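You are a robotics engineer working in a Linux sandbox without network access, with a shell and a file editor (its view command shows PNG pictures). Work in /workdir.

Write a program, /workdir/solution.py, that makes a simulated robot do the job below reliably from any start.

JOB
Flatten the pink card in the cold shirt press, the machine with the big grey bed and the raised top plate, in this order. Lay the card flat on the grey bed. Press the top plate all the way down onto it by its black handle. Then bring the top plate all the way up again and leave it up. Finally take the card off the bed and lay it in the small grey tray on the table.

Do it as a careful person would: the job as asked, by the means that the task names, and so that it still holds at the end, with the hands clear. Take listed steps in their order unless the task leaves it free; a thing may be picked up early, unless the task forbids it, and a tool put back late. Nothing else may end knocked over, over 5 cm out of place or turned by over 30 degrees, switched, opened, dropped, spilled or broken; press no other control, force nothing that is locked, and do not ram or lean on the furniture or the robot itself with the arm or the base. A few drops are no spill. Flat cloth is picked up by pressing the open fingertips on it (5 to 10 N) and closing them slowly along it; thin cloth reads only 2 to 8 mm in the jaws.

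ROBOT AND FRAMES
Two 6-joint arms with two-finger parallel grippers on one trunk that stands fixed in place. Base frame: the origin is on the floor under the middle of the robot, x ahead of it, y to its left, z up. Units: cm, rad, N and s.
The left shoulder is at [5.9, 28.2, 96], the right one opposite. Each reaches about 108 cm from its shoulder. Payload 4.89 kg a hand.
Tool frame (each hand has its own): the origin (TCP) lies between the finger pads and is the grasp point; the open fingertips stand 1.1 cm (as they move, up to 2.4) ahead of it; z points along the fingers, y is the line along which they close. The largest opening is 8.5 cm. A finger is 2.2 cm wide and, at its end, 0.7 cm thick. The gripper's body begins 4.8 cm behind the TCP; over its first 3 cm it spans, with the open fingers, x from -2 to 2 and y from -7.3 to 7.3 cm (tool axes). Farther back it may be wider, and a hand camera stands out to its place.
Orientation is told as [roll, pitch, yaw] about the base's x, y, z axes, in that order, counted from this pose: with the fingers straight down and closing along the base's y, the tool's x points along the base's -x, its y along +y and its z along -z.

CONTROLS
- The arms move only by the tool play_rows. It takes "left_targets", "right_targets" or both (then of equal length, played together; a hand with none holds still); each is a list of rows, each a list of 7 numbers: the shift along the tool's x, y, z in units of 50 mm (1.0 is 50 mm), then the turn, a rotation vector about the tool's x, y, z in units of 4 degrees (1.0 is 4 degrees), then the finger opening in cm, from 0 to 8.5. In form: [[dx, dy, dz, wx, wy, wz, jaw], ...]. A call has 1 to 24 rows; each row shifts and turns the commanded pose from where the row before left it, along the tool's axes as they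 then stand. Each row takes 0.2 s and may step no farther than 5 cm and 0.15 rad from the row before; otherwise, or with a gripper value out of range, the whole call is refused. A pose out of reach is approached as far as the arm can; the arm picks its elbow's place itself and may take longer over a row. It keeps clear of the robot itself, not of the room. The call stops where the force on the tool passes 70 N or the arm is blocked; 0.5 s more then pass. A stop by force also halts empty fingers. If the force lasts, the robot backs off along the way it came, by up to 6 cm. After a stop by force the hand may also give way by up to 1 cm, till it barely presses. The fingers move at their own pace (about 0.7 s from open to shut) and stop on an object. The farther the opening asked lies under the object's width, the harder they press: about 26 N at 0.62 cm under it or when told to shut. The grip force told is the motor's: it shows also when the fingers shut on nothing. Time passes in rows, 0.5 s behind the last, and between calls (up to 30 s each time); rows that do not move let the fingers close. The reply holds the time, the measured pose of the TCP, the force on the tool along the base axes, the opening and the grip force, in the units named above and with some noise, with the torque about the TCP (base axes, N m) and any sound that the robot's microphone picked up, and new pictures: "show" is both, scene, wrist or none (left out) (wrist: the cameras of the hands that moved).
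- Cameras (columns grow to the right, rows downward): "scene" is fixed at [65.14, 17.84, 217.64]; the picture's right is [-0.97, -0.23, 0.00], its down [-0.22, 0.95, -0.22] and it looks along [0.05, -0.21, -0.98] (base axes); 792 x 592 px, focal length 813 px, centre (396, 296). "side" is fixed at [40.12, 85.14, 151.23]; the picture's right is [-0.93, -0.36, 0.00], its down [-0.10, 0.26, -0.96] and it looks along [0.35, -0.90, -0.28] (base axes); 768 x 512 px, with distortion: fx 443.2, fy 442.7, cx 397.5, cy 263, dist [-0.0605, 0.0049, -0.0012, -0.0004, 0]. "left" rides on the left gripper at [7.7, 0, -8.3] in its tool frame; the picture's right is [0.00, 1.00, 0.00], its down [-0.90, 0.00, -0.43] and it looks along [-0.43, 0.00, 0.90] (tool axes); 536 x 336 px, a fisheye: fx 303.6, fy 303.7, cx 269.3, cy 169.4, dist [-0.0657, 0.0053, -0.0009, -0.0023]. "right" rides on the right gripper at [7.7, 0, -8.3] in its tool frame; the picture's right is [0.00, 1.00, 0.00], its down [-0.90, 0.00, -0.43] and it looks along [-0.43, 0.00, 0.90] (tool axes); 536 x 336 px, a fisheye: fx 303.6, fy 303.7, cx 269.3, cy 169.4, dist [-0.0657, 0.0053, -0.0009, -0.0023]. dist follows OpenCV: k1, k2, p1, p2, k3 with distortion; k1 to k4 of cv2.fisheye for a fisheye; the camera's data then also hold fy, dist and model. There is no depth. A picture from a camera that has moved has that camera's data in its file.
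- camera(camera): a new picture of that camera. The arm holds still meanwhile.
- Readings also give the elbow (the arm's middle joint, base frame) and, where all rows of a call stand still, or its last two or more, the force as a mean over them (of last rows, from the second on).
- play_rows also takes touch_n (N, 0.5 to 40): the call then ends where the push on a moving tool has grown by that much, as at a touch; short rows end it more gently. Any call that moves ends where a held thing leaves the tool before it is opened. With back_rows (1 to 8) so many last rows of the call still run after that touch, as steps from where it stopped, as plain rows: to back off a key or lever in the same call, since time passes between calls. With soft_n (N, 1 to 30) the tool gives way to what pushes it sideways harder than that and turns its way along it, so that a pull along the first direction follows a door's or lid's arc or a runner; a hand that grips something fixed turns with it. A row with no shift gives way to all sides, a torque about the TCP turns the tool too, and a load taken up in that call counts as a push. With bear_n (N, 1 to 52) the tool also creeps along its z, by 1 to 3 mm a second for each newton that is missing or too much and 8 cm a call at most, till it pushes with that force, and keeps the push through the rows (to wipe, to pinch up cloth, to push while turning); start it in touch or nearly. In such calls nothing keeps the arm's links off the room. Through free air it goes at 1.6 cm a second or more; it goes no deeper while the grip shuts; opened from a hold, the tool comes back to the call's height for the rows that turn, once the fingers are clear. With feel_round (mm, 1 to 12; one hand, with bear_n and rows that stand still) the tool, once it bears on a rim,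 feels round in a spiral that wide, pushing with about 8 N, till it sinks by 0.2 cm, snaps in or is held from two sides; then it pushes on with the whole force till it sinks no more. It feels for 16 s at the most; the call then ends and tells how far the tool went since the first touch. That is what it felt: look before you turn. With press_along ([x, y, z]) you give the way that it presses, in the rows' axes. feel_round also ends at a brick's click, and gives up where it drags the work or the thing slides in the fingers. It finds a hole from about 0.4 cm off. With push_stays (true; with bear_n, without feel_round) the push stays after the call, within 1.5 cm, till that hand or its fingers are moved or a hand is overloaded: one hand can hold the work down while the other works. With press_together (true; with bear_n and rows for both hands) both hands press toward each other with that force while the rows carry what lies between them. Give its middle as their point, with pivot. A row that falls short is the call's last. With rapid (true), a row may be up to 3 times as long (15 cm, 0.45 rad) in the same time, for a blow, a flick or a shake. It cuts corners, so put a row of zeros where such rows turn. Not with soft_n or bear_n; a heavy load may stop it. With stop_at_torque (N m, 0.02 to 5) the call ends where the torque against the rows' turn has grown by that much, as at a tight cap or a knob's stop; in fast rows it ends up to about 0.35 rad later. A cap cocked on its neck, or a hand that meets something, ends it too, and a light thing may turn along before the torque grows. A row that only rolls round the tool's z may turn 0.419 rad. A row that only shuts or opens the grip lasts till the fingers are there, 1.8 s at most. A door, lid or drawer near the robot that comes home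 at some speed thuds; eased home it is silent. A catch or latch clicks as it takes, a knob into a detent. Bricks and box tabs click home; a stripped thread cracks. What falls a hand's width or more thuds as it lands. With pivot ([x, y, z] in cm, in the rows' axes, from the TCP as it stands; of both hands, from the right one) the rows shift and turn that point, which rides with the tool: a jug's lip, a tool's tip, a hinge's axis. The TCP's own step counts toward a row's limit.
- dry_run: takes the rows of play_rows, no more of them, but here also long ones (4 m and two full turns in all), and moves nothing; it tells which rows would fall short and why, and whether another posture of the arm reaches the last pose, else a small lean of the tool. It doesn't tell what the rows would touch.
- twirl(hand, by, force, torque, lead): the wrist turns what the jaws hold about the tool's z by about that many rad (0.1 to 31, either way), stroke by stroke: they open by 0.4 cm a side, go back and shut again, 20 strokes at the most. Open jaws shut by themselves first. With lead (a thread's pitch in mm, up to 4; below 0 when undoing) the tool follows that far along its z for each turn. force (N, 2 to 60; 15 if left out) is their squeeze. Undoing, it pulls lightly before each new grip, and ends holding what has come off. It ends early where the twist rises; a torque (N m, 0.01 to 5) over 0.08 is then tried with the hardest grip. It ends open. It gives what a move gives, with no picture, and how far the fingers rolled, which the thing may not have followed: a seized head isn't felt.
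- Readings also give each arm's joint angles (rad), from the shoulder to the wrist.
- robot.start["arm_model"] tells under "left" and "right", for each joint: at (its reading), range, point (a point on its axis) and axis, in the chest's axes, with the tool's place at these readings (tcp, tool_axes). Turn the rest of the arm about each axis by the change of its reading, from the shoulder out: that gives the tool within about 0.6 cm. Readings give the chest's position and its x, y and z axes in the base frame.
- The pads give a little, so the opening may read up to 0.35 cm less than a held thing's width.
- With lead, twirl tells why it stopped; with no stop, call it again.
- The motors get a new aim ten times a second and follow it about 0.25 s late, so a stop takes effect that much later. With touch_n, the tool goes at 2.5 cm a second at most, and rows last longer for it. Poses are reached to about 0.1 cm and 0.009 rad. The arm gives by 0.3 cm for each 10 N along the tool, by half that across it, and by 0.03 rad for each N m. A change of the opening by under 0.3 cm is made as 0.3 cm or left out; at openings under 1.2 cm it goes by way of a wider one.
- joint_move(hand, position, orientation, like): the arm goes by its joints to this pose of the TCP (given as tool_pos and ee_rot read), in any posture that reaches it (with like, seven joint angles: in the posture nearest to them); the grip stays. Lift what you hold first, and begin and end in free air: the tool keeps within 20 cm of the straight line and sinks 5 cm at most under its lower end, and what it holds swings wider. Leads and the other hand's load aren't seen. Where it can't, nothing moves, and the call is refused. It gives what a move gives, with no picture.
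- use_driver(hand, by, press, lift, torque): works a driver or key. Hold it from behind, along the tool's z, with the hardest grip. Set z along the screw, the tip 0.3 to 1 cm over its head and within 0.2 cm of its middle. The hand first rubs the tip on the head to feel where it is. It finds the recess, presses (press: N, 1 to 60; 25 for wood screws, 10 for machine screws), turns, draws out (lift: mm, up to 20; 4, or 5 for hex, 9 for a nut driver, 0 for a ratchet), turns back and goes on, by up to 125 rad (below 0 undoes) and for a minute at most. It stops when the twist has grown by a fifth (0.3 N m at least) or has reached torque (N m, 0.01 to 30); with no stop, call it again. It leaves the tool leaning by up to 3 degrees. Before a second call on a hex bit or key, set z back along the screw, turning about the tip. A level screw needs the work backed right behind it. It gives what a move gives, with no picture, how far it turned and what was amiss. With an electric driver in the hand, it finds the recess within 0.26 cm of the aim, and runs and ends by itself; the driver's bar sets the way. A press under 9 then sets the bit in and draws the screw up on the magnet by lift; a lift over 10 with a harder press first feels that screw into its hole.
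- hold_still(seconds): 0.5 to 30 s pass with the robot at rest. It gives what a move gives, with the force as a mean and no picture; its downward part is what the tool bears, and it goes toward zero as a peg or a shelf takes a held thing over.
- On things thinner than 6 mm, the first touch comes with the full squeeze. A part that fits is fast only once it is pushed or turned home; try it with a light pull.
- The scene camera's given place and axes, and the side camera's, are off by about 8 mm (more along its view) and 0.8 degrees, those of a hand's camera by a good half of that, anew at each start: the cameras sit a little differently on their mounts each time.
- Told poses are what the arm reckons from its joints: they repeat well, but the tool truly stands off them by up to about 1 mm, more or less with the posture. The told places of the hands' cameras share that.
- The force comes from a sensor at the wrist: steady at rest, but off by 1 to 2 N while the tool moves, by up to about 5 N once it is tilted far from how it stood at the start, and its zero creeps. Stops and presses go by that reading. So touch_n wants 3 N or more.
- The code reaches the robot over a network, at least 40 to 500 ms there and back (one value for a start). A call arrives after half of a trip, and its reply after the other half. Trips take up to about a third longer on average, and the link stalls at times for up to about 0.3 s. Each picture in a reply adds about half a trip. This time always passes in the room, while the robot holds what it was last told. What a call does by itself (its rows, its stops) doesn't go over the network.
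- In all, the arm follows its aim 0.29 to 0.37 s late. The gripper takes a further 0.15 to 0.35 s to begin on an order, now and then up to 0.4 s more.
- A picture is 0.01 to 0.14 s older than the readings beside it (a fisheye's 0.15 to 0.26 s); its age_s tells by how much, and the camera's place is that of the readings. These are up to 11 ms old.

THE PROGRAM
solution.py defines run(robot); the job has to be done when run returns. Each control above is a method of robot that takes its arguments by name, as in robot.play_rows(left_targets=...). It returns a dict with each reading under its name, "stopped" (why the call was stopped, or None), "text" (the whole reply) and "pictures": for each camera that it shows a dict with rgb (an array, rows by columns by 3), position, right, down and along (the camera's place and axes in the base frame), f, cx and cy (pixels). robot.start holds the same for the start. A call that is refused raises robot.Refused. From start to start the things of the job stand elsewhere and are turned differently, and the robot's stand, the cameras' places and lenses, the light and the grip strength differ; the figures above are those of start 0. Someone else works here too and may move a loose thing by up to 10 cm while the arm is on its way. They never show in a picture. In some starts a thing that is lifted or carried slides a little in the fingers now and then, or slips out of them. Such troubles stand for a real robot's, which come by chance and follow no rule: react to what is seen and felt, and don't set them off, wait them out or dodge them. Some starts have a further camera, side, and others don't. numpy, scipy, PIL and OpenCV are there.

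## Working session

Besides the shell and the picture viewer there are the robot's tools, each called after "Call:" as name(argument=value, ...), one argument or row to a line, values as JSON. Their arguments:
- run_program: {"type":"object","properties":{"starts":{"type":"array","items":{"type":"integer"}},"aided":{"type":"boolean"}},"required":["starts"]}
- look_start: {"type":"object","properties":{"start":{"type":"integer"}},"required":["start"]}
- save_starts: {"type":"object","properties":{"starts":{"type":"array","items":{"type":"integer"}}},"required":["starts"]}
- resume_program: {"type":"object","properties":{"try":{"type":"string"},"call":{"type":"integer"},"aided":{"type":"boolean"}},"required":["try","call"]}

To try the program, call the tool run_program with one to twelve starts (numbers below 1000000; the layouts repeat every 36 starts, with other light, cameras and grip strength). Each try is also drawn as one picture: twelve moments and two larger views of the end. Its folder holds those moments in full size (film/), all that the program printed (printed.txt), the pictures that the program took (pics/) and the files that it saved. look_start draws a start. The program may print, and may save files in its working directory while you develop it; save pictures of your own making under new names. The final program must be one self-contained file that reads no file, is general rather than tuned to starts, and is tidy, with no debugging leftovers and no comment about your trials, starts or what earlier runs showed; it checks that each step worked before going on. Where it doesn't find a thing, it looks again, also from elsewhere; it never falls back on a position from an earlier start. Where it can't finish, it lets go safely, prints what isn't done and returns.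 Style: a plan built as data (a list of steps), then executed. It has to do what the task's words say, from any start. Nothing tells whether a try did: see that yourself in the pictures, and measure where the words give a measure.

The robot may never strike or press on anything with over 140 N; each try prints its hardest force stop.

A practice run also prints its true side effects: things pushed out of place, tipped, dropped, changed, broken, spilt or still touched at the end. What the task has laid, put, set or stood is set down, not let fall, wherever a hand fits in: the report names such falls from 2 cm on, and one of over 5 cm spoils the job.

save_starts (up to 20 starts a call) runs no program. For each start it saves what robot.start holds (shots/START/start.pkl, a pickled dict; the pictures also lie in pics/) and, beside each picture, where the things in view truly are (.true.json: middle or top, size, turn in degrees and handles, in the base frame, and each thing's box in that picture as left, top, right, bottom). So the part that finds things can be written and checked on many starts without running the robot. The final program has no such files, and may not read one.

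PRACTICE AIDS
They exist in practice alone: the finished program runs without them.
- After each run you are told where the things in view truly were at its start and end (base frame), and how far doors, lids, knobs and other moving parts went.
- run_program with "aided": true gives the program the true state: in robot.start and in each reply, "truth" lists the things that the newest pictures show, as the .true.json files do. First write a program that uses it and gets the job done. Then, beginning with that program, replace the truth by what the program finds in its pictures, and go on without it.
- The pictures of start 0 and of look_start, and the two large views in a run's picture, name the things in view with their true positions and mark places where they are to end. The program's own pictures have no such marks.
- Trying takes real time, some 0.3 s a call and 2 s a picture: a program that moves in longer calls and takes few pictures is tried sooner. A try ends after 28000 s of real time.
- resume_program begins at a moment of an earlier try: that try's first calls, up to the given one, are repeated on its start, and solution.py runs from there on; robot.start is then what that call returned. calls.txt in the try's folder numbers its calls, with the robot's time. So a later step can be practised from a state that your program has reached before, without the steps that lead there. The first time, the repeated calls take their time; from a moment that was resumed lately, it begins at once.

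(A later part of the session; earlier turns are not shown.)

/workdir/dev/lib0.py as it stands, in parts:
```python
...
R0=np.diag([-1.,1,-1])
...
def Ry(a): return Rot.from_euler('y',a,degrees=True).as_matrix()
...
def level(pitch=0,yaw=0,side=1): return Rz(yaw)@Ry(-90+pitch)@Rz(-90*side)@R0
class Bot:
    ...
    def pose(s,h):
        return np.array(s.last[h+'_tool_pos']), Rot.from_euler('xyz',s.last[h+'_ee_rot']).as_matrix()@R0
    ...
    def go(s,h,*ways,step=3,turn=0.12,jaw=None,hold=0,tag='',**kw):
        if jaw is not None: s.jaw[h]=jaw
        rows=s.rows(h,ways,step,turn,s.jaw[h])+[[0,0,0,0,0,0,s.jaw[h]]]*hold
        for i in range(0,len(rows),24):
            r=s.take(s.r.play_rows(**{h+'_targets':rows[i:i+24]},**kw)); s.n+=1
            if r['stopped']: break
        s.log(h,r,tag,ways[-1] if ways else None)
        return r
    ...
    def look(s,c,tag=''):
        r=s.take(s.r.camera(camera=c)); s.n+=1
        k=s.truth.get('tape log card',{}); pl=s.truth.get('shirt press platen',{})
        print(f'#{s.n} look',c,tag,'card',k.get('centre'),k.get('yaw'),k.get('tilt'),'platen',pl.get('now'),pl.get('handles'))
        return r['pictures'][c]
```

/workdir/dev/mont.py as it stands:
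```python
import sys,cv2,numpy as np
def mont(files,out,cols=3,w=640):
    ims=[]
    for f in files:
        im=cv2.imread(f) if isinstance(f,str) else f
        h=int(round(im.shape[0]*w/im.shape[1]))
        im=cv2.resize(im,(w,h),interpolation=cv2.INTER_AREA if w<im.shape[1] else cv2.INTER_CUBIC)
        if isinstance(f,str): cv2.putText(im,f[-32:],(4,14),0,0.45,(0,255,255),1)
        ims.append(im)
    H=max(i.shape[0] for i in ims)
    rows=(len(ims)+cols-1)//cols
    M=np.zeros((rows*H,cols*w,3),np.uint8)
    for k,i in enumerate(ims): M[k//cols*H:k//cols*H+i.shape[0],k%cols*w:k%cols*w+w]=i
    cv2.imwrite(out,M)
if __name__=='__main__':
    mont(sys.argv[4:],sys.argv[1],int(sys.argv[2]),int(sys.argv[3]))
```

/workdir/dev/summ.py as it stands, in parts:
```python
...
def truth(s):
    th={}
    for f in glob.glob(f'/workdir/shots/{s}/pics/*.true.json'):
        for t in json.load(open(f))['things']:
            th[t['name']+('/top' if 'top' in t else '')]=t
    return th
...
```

```bash
cd /workdir; D=$(ls -d runs/* | tail -1); cat $D/printed.txt | cut -c1-200 | sed 's/platen 55.*//' | head -42;  python3 dev/mont.py dev/m1.png 4 480 $(ls $D/pics/*.png | grep -v 000_)
```

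```text
#1 above      t=3.1 l p=[ 60.46   8.07 102.15] aim=[ 60.5   8.1 102.1] rerr 0.17 F=[-0.2 -0.3 -0.1] T=[ 0.05 -0.02 -0.01] gap=8.52 g=0.1 stop=
#2 look left  card [62.5, 8.1, 86.1] -10.0 0 
#3 pre        t=5.9 l p=[62.55  8.05 90.98] aim=[62.5  8.1 91. ] rerr 0.28 F=[-0.2  0.  -0.1] T=[-0.02 -0.04  0.  ] gap=3.05 g=0.0 stop=
#4 touch      t=8.6 l p=[62.49  8.05 88.55] aim=[62.5  8.1 86. ] rerr 0.26 F=[-0.5  0.2  0.5] T=[-0.03 -0.05 -0.01] gap=3.05 g=0.1 stop=stopped in row 9 (left hand): the force on the tool changed by a
#5 bear       t=10.1 l p=[62.49  8.05 88.53] aim=None  F=[-1.8  0.9  6.4] T=[ 0.   -0.01  0.  ] gap=3.05 g=0.3 stop=
#6 drag       t=13.6 l p=[60.81  1.12 88.52] aim=[60.8   1.   88.53]  F=[-0.1  2.8  5.3] T=[ 0.07 -0.06 -0.02] gap=3.05 g=0.8 stop=
#7 up         t=14.8 l p=[60.77  1.08 91.18] aim=[60.81  1.12 91.52]  F=[-0.4 -0.2 -0.6] T=[ 0.02 -0.07 -0.03] gap=3.05 g=0.2 stop=
#8 look left  card [60.9, 2.1, 86.1] -10.0 0 
cage: card yaw 80.0 grip yaw -10.0
#9 pre        t=17.0 l p=[60.89  2.13 90.04] aim=[60.9  2.1 90. ] rerr 0.60 F=[ 0.1 -0.4 -0.3] T=[ 0.08  0.   -0.01] gap=8.52 g=0.0 stop=
#10 look left  card [60.9, 2.1, 86.1] -10.0 0 
#11 touch      t=20.2 l p=[60.89  2.09 87.05] aim=[60.9  2.1 86. ]  F=[-0.6  0.3  1.4] T=[-0.01 -0.06 -0.01] gap=8.52 g=0.2 stop=stopped in row 10 (left hand): the force on the tool changed by as much
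#13 cage       t=27.5 l p=[60.85  2.09 87.04] aim=[60.89  2.09 87.05] rerr 0.33 F=[ 0.  -0.2  2.6] T=[0.   0.01 0.08] gap=8.52 g=0.5 stop=
#14 look left  card [60.8, 1.9, 86.1] -87.0 0 
#15 push       t=31.8 l p=[56.77  2.12 87.  ] aim=[56.65  2.09 87.04]  F=[1.6 0.3 3.3] T=[ 0.04 -0.26  0.01] gap=8.52 g=1.3 stop=
#16 look left  card [57.2, 2.0, 86.1] -90.0 0 
#17 up         t=34.1 l p=[57.11  2.12 90.97] aim=[57.17  2.12 91.  ]  F=[-0.4 -0.3 -0.9] T=[ 0.03 -0.08 -0.01] gap=8.52 g=0.1 stop=
#18 watch      t=37.9 l p=[ 57.99   8.07 111.96] aim=[ 58.     8.12 112.  ] rerr 0.16 F=[-0.5 -0.3 -0.6] T=[ 0.07 -0.08 -0.05] gap=8.52 g=0.0 stop=
#19 look left  card [57.2, 2.0, 86.1] -90.0 0 
#21 pregrip    t=45.5 r p=[49.06  1.94 86.19] aim=[49.   2.  86.2] rerr 0.41 F=[-4.2  1.2 -2.3] T=[-0.15 -0.33 -0.16] gap=3.05 g=0.1 stop=
#22 look left  card [57.2, 2.0, 86.1] -90.0 0 
#23 look side  card [57.2, 2.0, 86.1] -90.0 0 
#24 look right  card [57.2, 2.0, 86.1] -90.0 0 
#25 in         t=49.4 r p=[53.18  2.08 86.14] aim=[53.1  2.  86.2] rerr 0.31 F=[-4.2  0.9 -2.8] T=[-0.14 -0.42 -0.15] gap=3.05 g=0.1 stop=
#26 close      t=51.9 r p=[53.18  2.07 86.14] aim=None  F=[-4.4  1.4 -3. ] T=[-0.13 -0.48 -0.2 ] gap=0.24 g=30.2 stop=
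#27 look left  card [57.2, 2.0, 86.1] -90.0 0 
#28 look right  card [57.2, 2.0, 86.1] -90.0 0 
#29 lift       t=54.2 r p=[53.16  2.06 89.15] aim=[53.18  2.07 89.14]  F=[-4.   1.2 -3. ] T=[-0.14 -0.45 -0.19] gap=0.24 g=29.8 stop=
#30 watch      t=56.0 l p=[ 62.03   8.96 119.93] aim=[ 62.   9. 120.] rerr 0.43 F=[-0.4 -0.3 -0.5] T=[ 0.05 -0.06 -0.02] gap=8.52 g=0.0 stop=
#31 lift       t=58.1 r p=[ 55.12   1.94 100.12] aim=[ 55.18   2.07 100.14] rerr 0.35 F=[-3.4  1.3 -2.9] T=[-0.16 -0.52 -0.18] gap=0.24 g=30.1 stop=
#32 look left  card [59.0, 1.9, 99.1] -90.0 15 
#33 look side  card [59.0, 1.9, 99.1] -90.0 15 
#34 over       t=62.1 r p=[ 75.39  -0.92 100.26] aim=[ 75.41  -1.   100.3 ] rerr 0.28 F=[-3.3  1.1 -2.2] T=[-0.15 -0.47 -0.13] gap=0.24 g=29.9 stop=
#35 down       t=64.9 r p=[75.4  -1.02 98.25] aim=[75.41 -1.   97.3 ] rerr 0.22 F=[-2.9  0.9 -1.9] T=[-0.12 -0.45 -0.12] gap=0.24 g=29.6 stop=stopped in row 9 (right hand): the force on the tool chang
#36 look left  card [79.0, -1.1, 96.6] -90.0 25 
#37 look side  card [79.0, -1.1, 96.6] -90.0 25 
#38 open       t=68.0 r p=[75.39 -1.03 98.24] aim=None  F=[-2.7  1.  -2.1] T=[-0.13 -0.44 -0.13] gap=1.49 g=0.1 stop=
#39 look left  card [78.9, -1.1, 96.2] -90.0 20 
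#40 out        t=70.8 r p=[71.45 -1.   98.21] aim=[71.39 -1.03 98.24]  F=[-2.6  0.7 -2.1] T=[-0.12 -0.43 -0.1 ] gap=1.49 g=0.1 stop=
#41 look left  card [78.4, -1.1, 95.1] -91.0 0 
#42 look side  card [78.4, -1.1, 95.1] -91.0 0 
#43 away       t=75.7 r p=[ 48.13 -30.03 104.87] aim=[ 48. -30. 105.]  F=[-3.1  1.1 -2.2] T=[-0.16 -0.47 -0.13] gap=1.49 g=0.1 stop=
```

View /workdir/dev/m1.png

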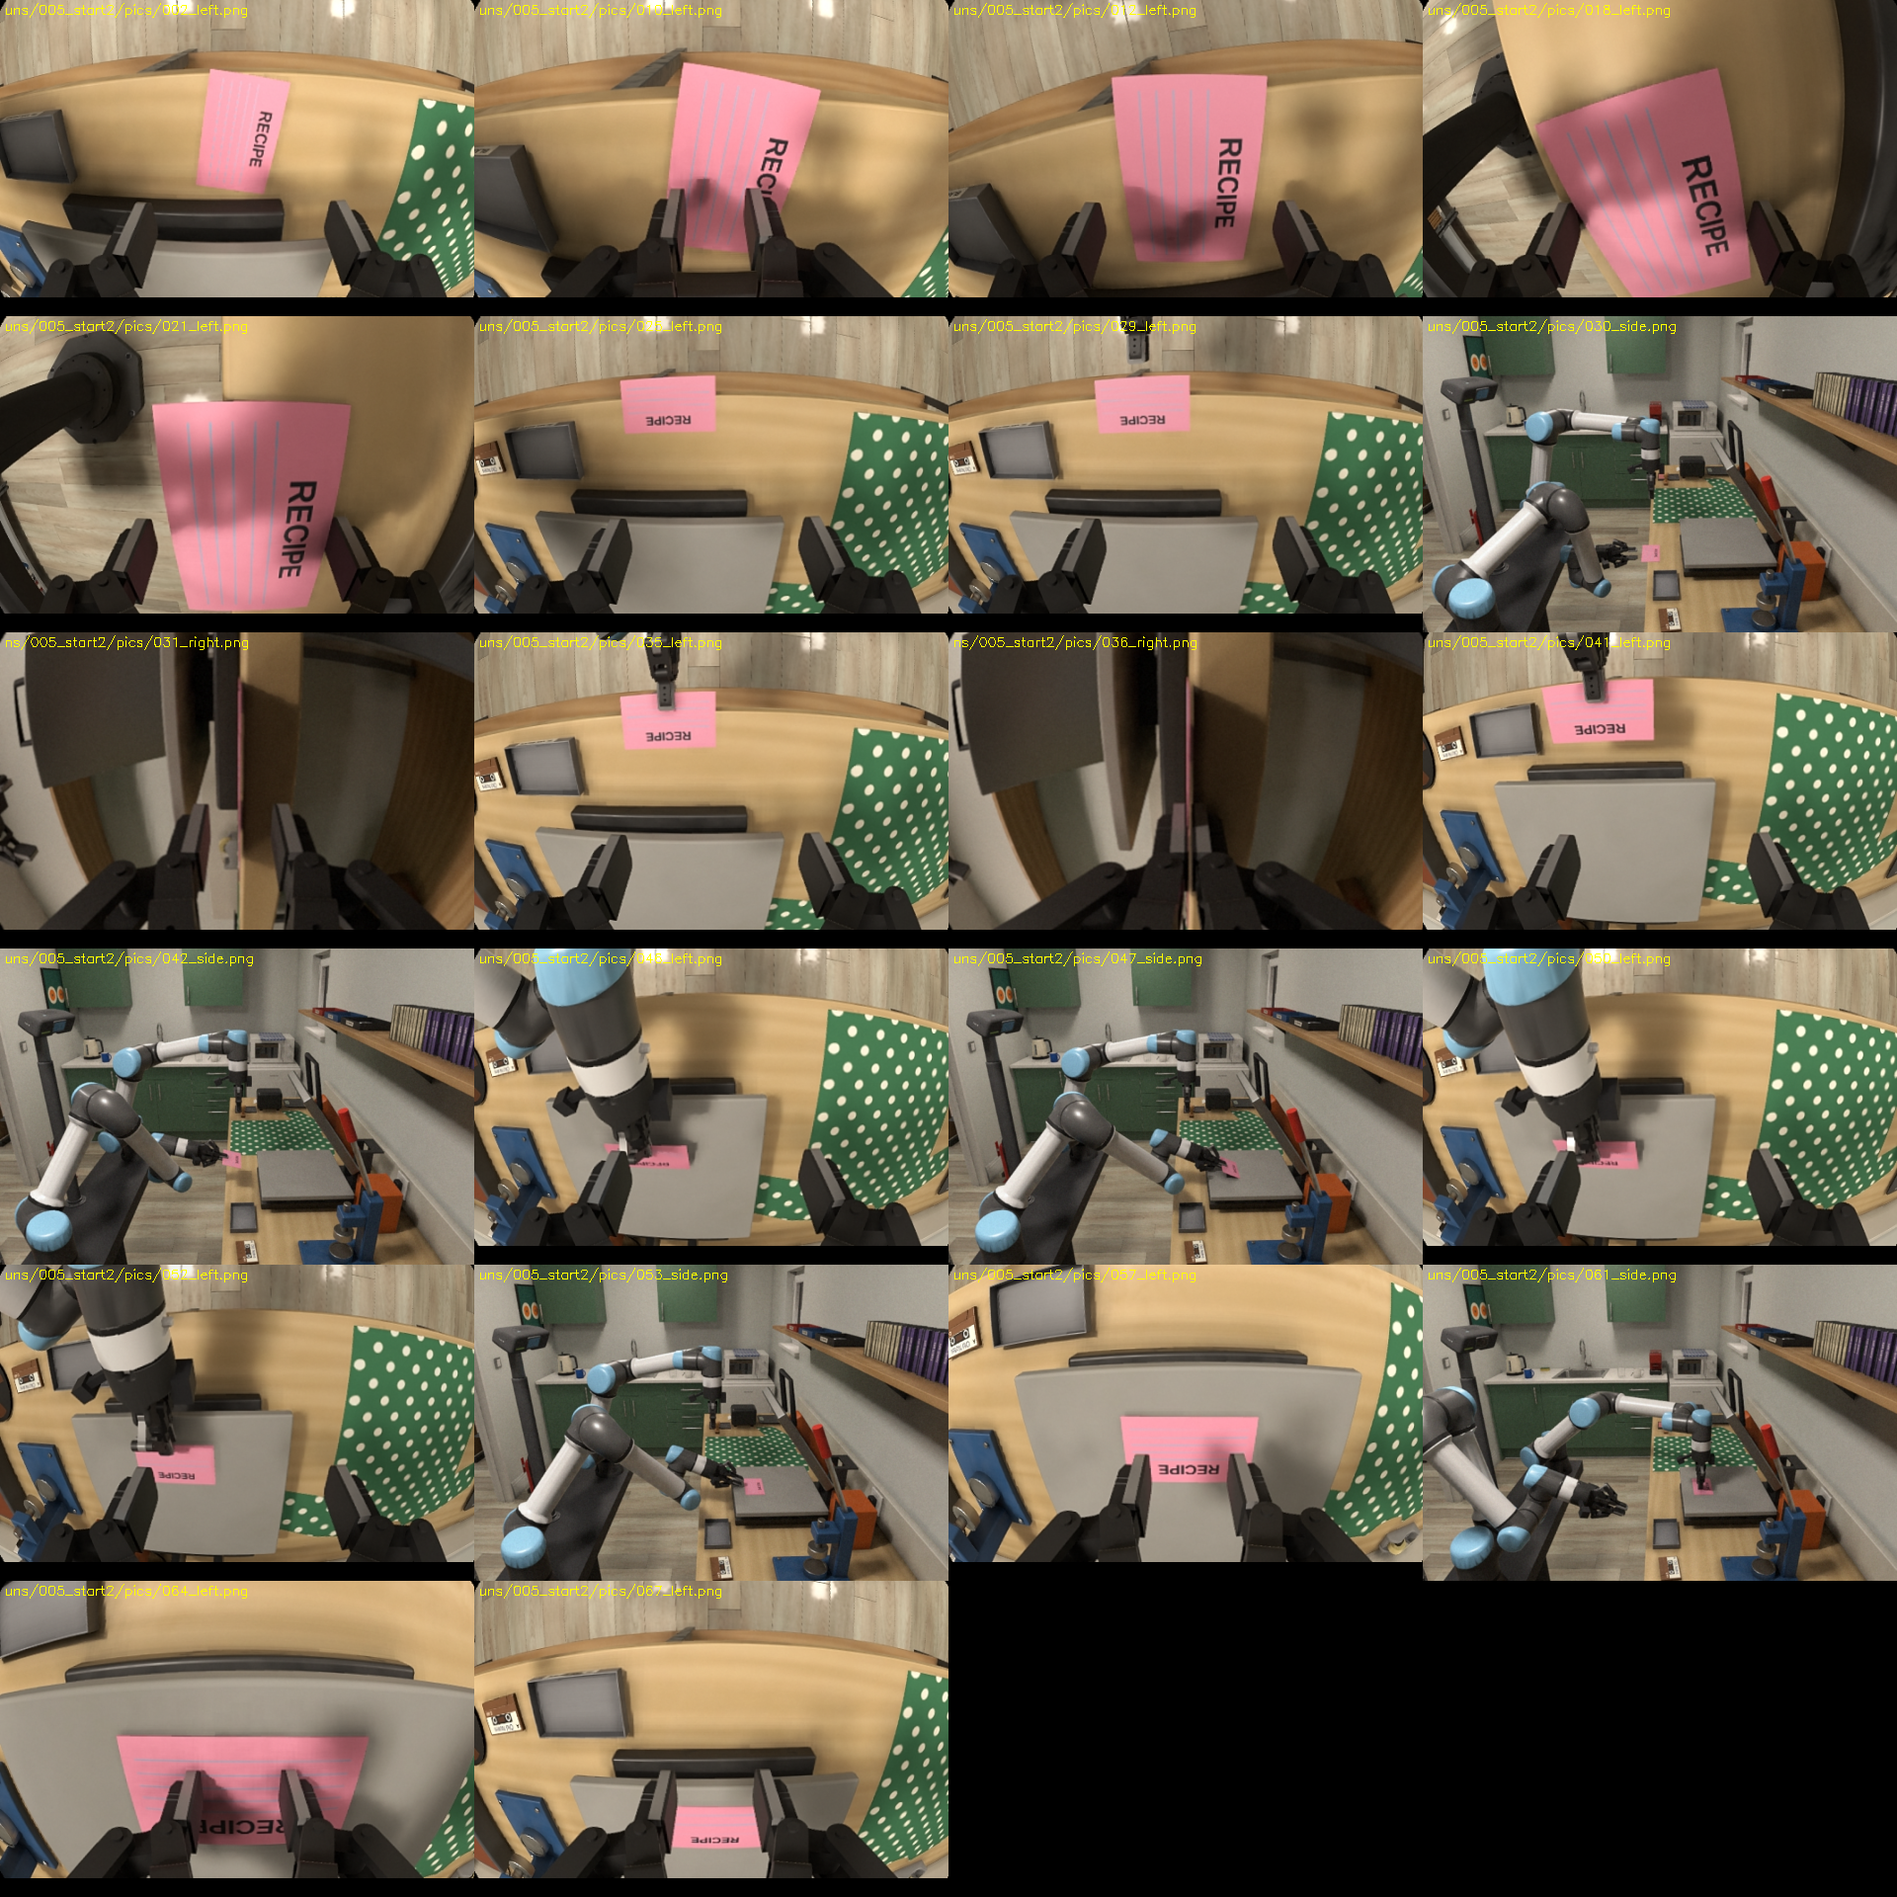

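```bash
cd /workdir; tail -3 runs/005_start2/calls.txt; cat > dev/exp4.py <<'E'
def run(robot):
    b=Bot(robot); L='left'; Rr='right'
    b.look('scene')
    pl=b.truth['shirt press platen']; piv=np.array(pl['pivot']); h0=np.array(pl['handles'][0])
    b.go(L,((62,h0[1]+3,130),Ry(-65)@R0),jaw=7,tag='look')
    b.look(L)
    H=level(10,0,1)
    b.go(L,((70,h0[1]+3,140),H),tag='pre')
    b.look(L)
    g=h0+[0,3,0]
    b.go(L,(g-H[:,2]*7,H),tag='pre'); b.look(L); b.look('side')
    b.go(L,(g,H),step=0.5,touch_n=5,tag='in'); b.look(L); b.look('side')
    b.go(L,jaw=0,hold=6,tag='close'); b.look(L)
    def at(a): return piv+Ry(a-55)@(g-piv)
    a=55
    for a2 in (50,40,30,20,10,5,2,1,0.5,0,-0.5,-1):
        r=b.go(L,*[(at(x),H) for x in np.linspace(a,a2,6)[1:]],hold=3,tag='arc%.1f'%a2); a=a2
        b.look('side')
        if r['stopped']: break
    b.look(L)
    for a2 in (2,10,30,50,54,55,55.5,56):
        r=b.go(L,*[(at(x),H) for x in np.linspace(a,a2,11)[1:]],hold=3,tag='arc%.1f'%a2); a=a2
        b.look('side')
        if r['stopped']: break
    b.go(L,jaw=7,hold=6,tag='open')
    p,_=b.pose(L)
    b.go(L,(p-H[:,2]*12,H),tag='out'); b.look(L)
    b.r.hold_still(seconds=5); b.look('side')
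E
cat dev/lib0.py dev/exp4.py > solution.py
```

```text
51 86.0 s camera
52 88.5 s play_rows
53 88.7 s camera
```

Call:
resume_program(
  try="runs/005_start2",
  call=53,
  aided=true,
)

```text
start 2: the program ran to its end; ended at 187 s after 59 calls; force stops 0; side effects: none; picture: runs/006_start2/film.png
truly, at the start (base frame, cm): tape log card middle [62.5, 8.1, 86.1], turned -10.0 degrees; shirt press bed top [87.0, -1.0, 95.0], turned -90.0 degrees; shirt press platen middle [95.1, -1.0, 117.4], turned to 55.0 degrees (shut 0.0, open 55.0); blank badge tray top [63.0, -20.0, 86.3], turned -90.0 degrees; blank badge tray middle [63.0, -20.0, 87.0], turned -90.0 degrees; old notes cassette middle [64.0, -37.0, 86.4], turned -85.0 degrees; badge press lever middle [92.5, -41.0, 126.8], turned to -0.0 degrees (shut 0.0, open 60.0)
truly, at the end (base frame, cm): tape log card middle [76.4, -1.0, 95.1], turned -91.0 degrees; shirt press bed top [87.0, -1.0, 95.0], turned -90.0 degrees; shirt press platen middle [95.1, -1.0, 117.4], turned to 55.0 degrees (shut 0.0, open 55.0); blank badge tray top [63.0, -20.0, 86.3], turned -90.0 degrees; old notes cassette middle [64.0, -37.0, 86.4], turned -85.0 degrees; blank badge tray middle [63.0, -20.0, 87.0], turned -90.0 degrees; scrap tape reel middle [66.0, -54.0, 86.5], turned 15.0 degrees; restless lanterns cassette case middle [115.4, -10.8, 155.4], turned -90.0 degrees; old badge tray middle [115.0, 20.0, 151.5], turned -90.0 degrees; restless lanterns cassette case middle [115.3, -12.8, 155.4], turned -90.0 degrees; restless lanterns cassette case middle [114.5, -14.7, 155.4], turned -90.0 degrees; restless lanterns cassette case middle [115.2, -16.6, 155.4], turned -90.0 degrees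; restless lanterns cassette case middle [115.3, -18.5, 155.4], turned -90.0 degrees; restless lanterns cassette case middle [115.1, -20.4, 155.4], turned -90.0 degrees
truly, parts that move: shirt press platen turns from 0 (shut) to 55 (open) degrees: 55 at the start, 0.2 to 55 on the way, 55 at the end; badge press lever turns from 0 (shut) to 60 (open) degrees: -0 at the start, -0 to -0 on the way, -0 at the end; badge press ram slides from 0 (shut) to 52 (open) mm: 0 at the start, 0 to 0 on the way, 0 at the end
0.08 -0.43 -0.8 ] gap=2.16 g=35.7 stop=
#37 look side  card [76.4, -1.0, 95.1] -91.0 0 platen 0.2 [[65.0, -1.0, 106.2]]
#38 look left  card [76.4, -1.0, 95.1] -91.0 0 platen 0.2 [[65.0, -1.0, 106.2]]
#39 arc2.0     t=146.1 l p=[ 65.08   2.02 106.14] aim=[ 65.23   2.   107.56] rerr 0.19 F=[ -2.8   3.7 -20.2] T=[-0.24 -0.49 -0.92] gap=2.16 g=35.6 stop=
#40 look side  card [76.4, -1.0, 95.1] -91.0 0 platen 0.2 [[65.0, -1.0, 106.2]]
#41 arc10.0    t=150.1 l p=[ 66.46   2.01 113.78] aim=[ 66.59   2.   113.8 ] rerr 1.28 F=[-10.9   6.3 -24.9] T=[-0.26  0.02 -0.91] gap=2.16 g=36.1 stop=
#42 look side  card [76.4, -1.0, 95.1] -91.0 0 platen 9.9 [[66.5, -1.0, 113.8]]
#43 arc30.0    t=154.0 l p=[ 73.17   2.   128.19] aim=[ 73.61   2.   128.05] rerr 0.43 F=[-17.9   8.7 -22.4] T=[-0.3   0.13 -0.83] gap=2.16 g=35.7 stop=
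#44 look side  card [76.4, -1.0, 95.1] -91.0 0 platen 30.1 [[73.6, -1.0, 128.1]]
#45 arc50.0    t=158.0 l p=[ 84.81   2.02 139.32] aim=[ 85.09   2.   139.03] rerr 0.15 F=[-18.9   9.3 -21.8] T=[-0.2   0.22 -0.83] gap=2.16 g=36.3 stop=
#46 look side  card [76.4, -1.0, 95.1] -91.0 0 platen 50.4 [[85.4, -1.0, 139.3]]
#47 arc54.0    t=162.0 l p=[ 87.69   2.03 141.05] aim=[ 87.8    2.   140.71] rerr 0.38 F=[-20.8  10.5 -19.1] T=[-0.21  0.22 -0.84] gap=2.16 g=35.5 stop=
#48 look side  card [76.4, -1.0, 95.1] -91.0 0 platen 54.5 [[88.2, -1.0, 141.0]]
#49 arc55.0    t=165.9 l p=[ 88.01   2.02 141.21] aim=[ 88.5   2.  141.1] rerr 0.33 F=[-36.1  15.7 -23.6] T=[-0.28  0.05 -1.01] gap=2.16 g=36.0 stop=
#50 look side  card [76.4, -1.0, 95.1] -91.0 0 platen 55.0 [[88.5, -1.0, 141.1]]
#51 arc55.5    t=169.9 l p=[ 88.7    1.84 141.08] aim=[ 88.85   2.   141.29] rerr 0.39 F=[-42.8  15.2 -28.8] T=[-0.11 -0.08 -1.  ] gap=2.11 g=35.6 stop=
#52 look side  card [76.4, -1.0, 95.1] -91.0 0 platen 55.0 [[88.5, -1.0, 141.1]]
#53 arc56.0    t=173.9 l p=[ 90.59   1.83 140.81] aim=[ 89.2    2.   141.48] rerr 0.58 F=[ -4.    2.1 -24.2] T=[-0.23 -0.64 -0.86] gap=2.35 g=25.4 stop=
#54 look side  card [76.4, -1.0, 95.1] -91.0 0 platen 55.0 [[88.5, -1.0, 141.1]]
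#55 open       t=178.1 l p=[ 90.47   1.82 140.88] aim=None  F=[-2.9  6.9 -0.7] T=[-0.18 -0.26 -0.97] gap=7.01 g=0.2 stop=
#56 out        t=180.8 l p=[ 78.55   2.13 143.92] aim=[ 78.65   1.82 142.96] rerr 0.92 F=[-2.7  6.4 -0.7] T=[-0.2  -0.24 -0.9 ] gap=7.01 g=0.0 stop=
#57 look left  card [76.4, -1.0, 95.1] -91.0 0 platen 55.0 [[88.5, -1.0, 141.1]]
#58 look side  card [76.4, -1.0, 95.1] -91.0 0 platen 55.0 [[88.5, -1.0, 141.1]]
```

```bash
cd /workdir; D=$(ls -d runs/* | tail -1); cat $D/printed.txt | cut -c1-200 | sed 's/card.*platen/platen/' | head -36;  ls $D/pics/*.png | wc -l; python3 dev/mont.py dev/m1.png 3 640 $(ls $D/pics/*.png | grep -v 000_ | tail -30 | sed -n '2,8p;11p;18p;21p;29p;30p')
```

```text
#1 look scene  platen 55.0 [[88.5, -1.0, 141.1]]
#2 look       t=92.2 l p=[ 62.03   2.07 129.97] aim=[ 62.   2. 130.] rerr 0.19 F=[-2.2  4.3 -0.6] T=[-0.3  -0.3  -0.57] gap=7.01 g=0.0 stop=
#3 look left  platen 55.0 [[88.5, -1.0, 141.1]]
#4 pre        t=96.3 l p=[ 69.97   1.93 140.  ] aim=[ 70.   2. 140.] rerr 0.31 F=[-3.3  6.9 -0.7] T=[-0.22 -0.28 -0.98] gap=7.01 g=0.1 stop=
#5 look left  platen 55.0 [[88.5, -1.0, 141.1]]
#6 pre        t=98.5 l p=[ 81.52   1.99 142.42] aim=[ 81.61   2.   142.32] rerr 0.02 F=[-3.4  6.4 -0.7] T=[-0.21 -0.27 -0.92] gap=7.01 g=0.1 stop=
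#7 look left  platen 55.0 [[88.5, -1.0, 141.1]]
#8 look side  platen 55.0 [[88.5, -1.0, 141.1]]
#9 in         t=103.2 l p=[ 88.54   2.02 141.02] aim=[ 88.5   2.  141.1] rerr 0.10 F=[-3.4  6.8 -0.7] T=[-0.22 -0.27 -0.96] gap=6.96 g=0.0 stop=
#10 look left  platen 55.0 [[88.5, -1.0, 141.1]]
#11 look side  platen 55.0 [[88.5, -1.0, 141.1]]
#12 close      t=106.8 l p=[ 88.51   1.99 141.09] aim=None  F=[-3.8  6.4  1.4] T=[-0.37 -0.11 -0.88] gap=2.16 g=35.8 stop=
#13 look left  platen 55.0 [[88.5, -1.0, 141.1]]
#14 arc50.0    t=109.8 l p=[ 85.13   2.   139.1 ] aim=[ 85.09   2.   139.03] rerr 0.83 F=[0.8 4.7 5.2] T=[-0.29 -0.6  -1.02] gap=2.16 g=36.2 stop=
#15 look side  platen 50.1 [[85.2, -1.0, 139.1]]
#16 arc40.0    t=112.7 l p=[ 78.74   1.98 134.21] aim=[ 78.87   2.   134.04] rerr 0.24 F=[-1.5  5.2  5. ] T=[-0.15 -0.63 -0.96] gap=2.16 g=36.3 stop=
#17 look side  platen 40.2 [[79.0, -1.0, 134.2]]
#18 arc30.0    t=115.7 l p=[ 73.4    1.98 128.19] aim=[ 73.61   2.   128.05] rerr 0.29 F=[-5.5  6.4  6.3] T=[-0.19 -0.59 -1.  ] gap=2.16 g=35.8 stop=
#19 look side  platen 30.1 [[73.6, -1.0, 128.2]]
#20 arc20.0    t=118.5 l p=[ 69.32   1.98 121.21] aim=[ 69.48   2.   121.23] rerr 0.33 F=[-7.5  5.   4.4] T=[-0.23 -0.67 -0.98] gap=2.16 g=35.6 stop=
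#21 look side  platen 19.9 [[69.4, -1.0, 121.2]]
#22 arc10.0    t=121.5 l p=[ 66.55   1.99 113.72] aim=[ 66.59   2.   113.8 ] rerr 0.02 F=[-6.   4.8  3.2] T=[-0.29 -0.59 -1.  ] gap=2.16 g=35.1 stop=
#23 look side  platen 9.9 [[66.5, -1.0, 113.8]]
#24 arc5.0     t=124.4 l p=[ 65.65   2.   109.92] aim=[ 65.64   2.   109.92] rerr 0.18 F=[-3.4  3.2  2.6] T=[-0.3 -0.6 -1. ] gap=2.16 g=35.6 stop=
#25 look side  platen 5.0 [[65.6, -1.0, 110.0]]
#26 arc2.0     t=127.4 l p=[ 65.26   1.99 107.55] aim=[ 65.23   2.   107.56] rerr 0.15 F=[-3.   3.1  1.9] T=[-0.28 -0.63 -0.93] gap=2.16 g=35.0 stop=
#27 look side  platen 2.0 [[65.2, -1.0, 107.6]]
#28 arc1.0     t=130.3 l p=[ 65.13   2.   106.13] aim=[ 65.13   2.   106.77] rerr 1.22 F=[-4.9  2.7 -5.2] T=[-0.22 -0.58 -0.8 ] gap=2.11 g=36.1 stop=
      | heard: click
#29 look side  platen 0.2 [[65.0, -1.0, 106.2]]
#30 arc0.5     t=133.2 l p=[ 65.12   2.   106.14] aim=[ 65.08   2.   106.38] rerr 0.53 F=[-3.7  3.2 -9.6] T=[-0.22  0.06 -0.81] gap=2.16 g=36.2 stop=
#31 look side  platen 0.2 [[65.0, -1.0, 106.2]]
#32 arc0.0     t=136.1 l p=[ 65.1    2.   106.14] aim=[ 65.03   2.   105.98] rerr 0.24 F=[ -2.8   4.6 -21.4] T=[-0.25  0.02 -1.01] gap=2.16 g=35.3 stop=
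#33 look side  platen 0.2 [[65.0, -1.0, 106.2]]
#34 arc-0.5    t=139.0 l p=[ 65.1    2.01 106.14] aim=[ 64.99   2.   105.58] rerr 0.74 F=[ -1.7   3.6 -10.4] T=[-0.05  0.06 -0.99] gap=2.16 g=35.3 stop=
#35 look side  platen 0.2 [[65.0, -1.0, 106.2]]
32
```

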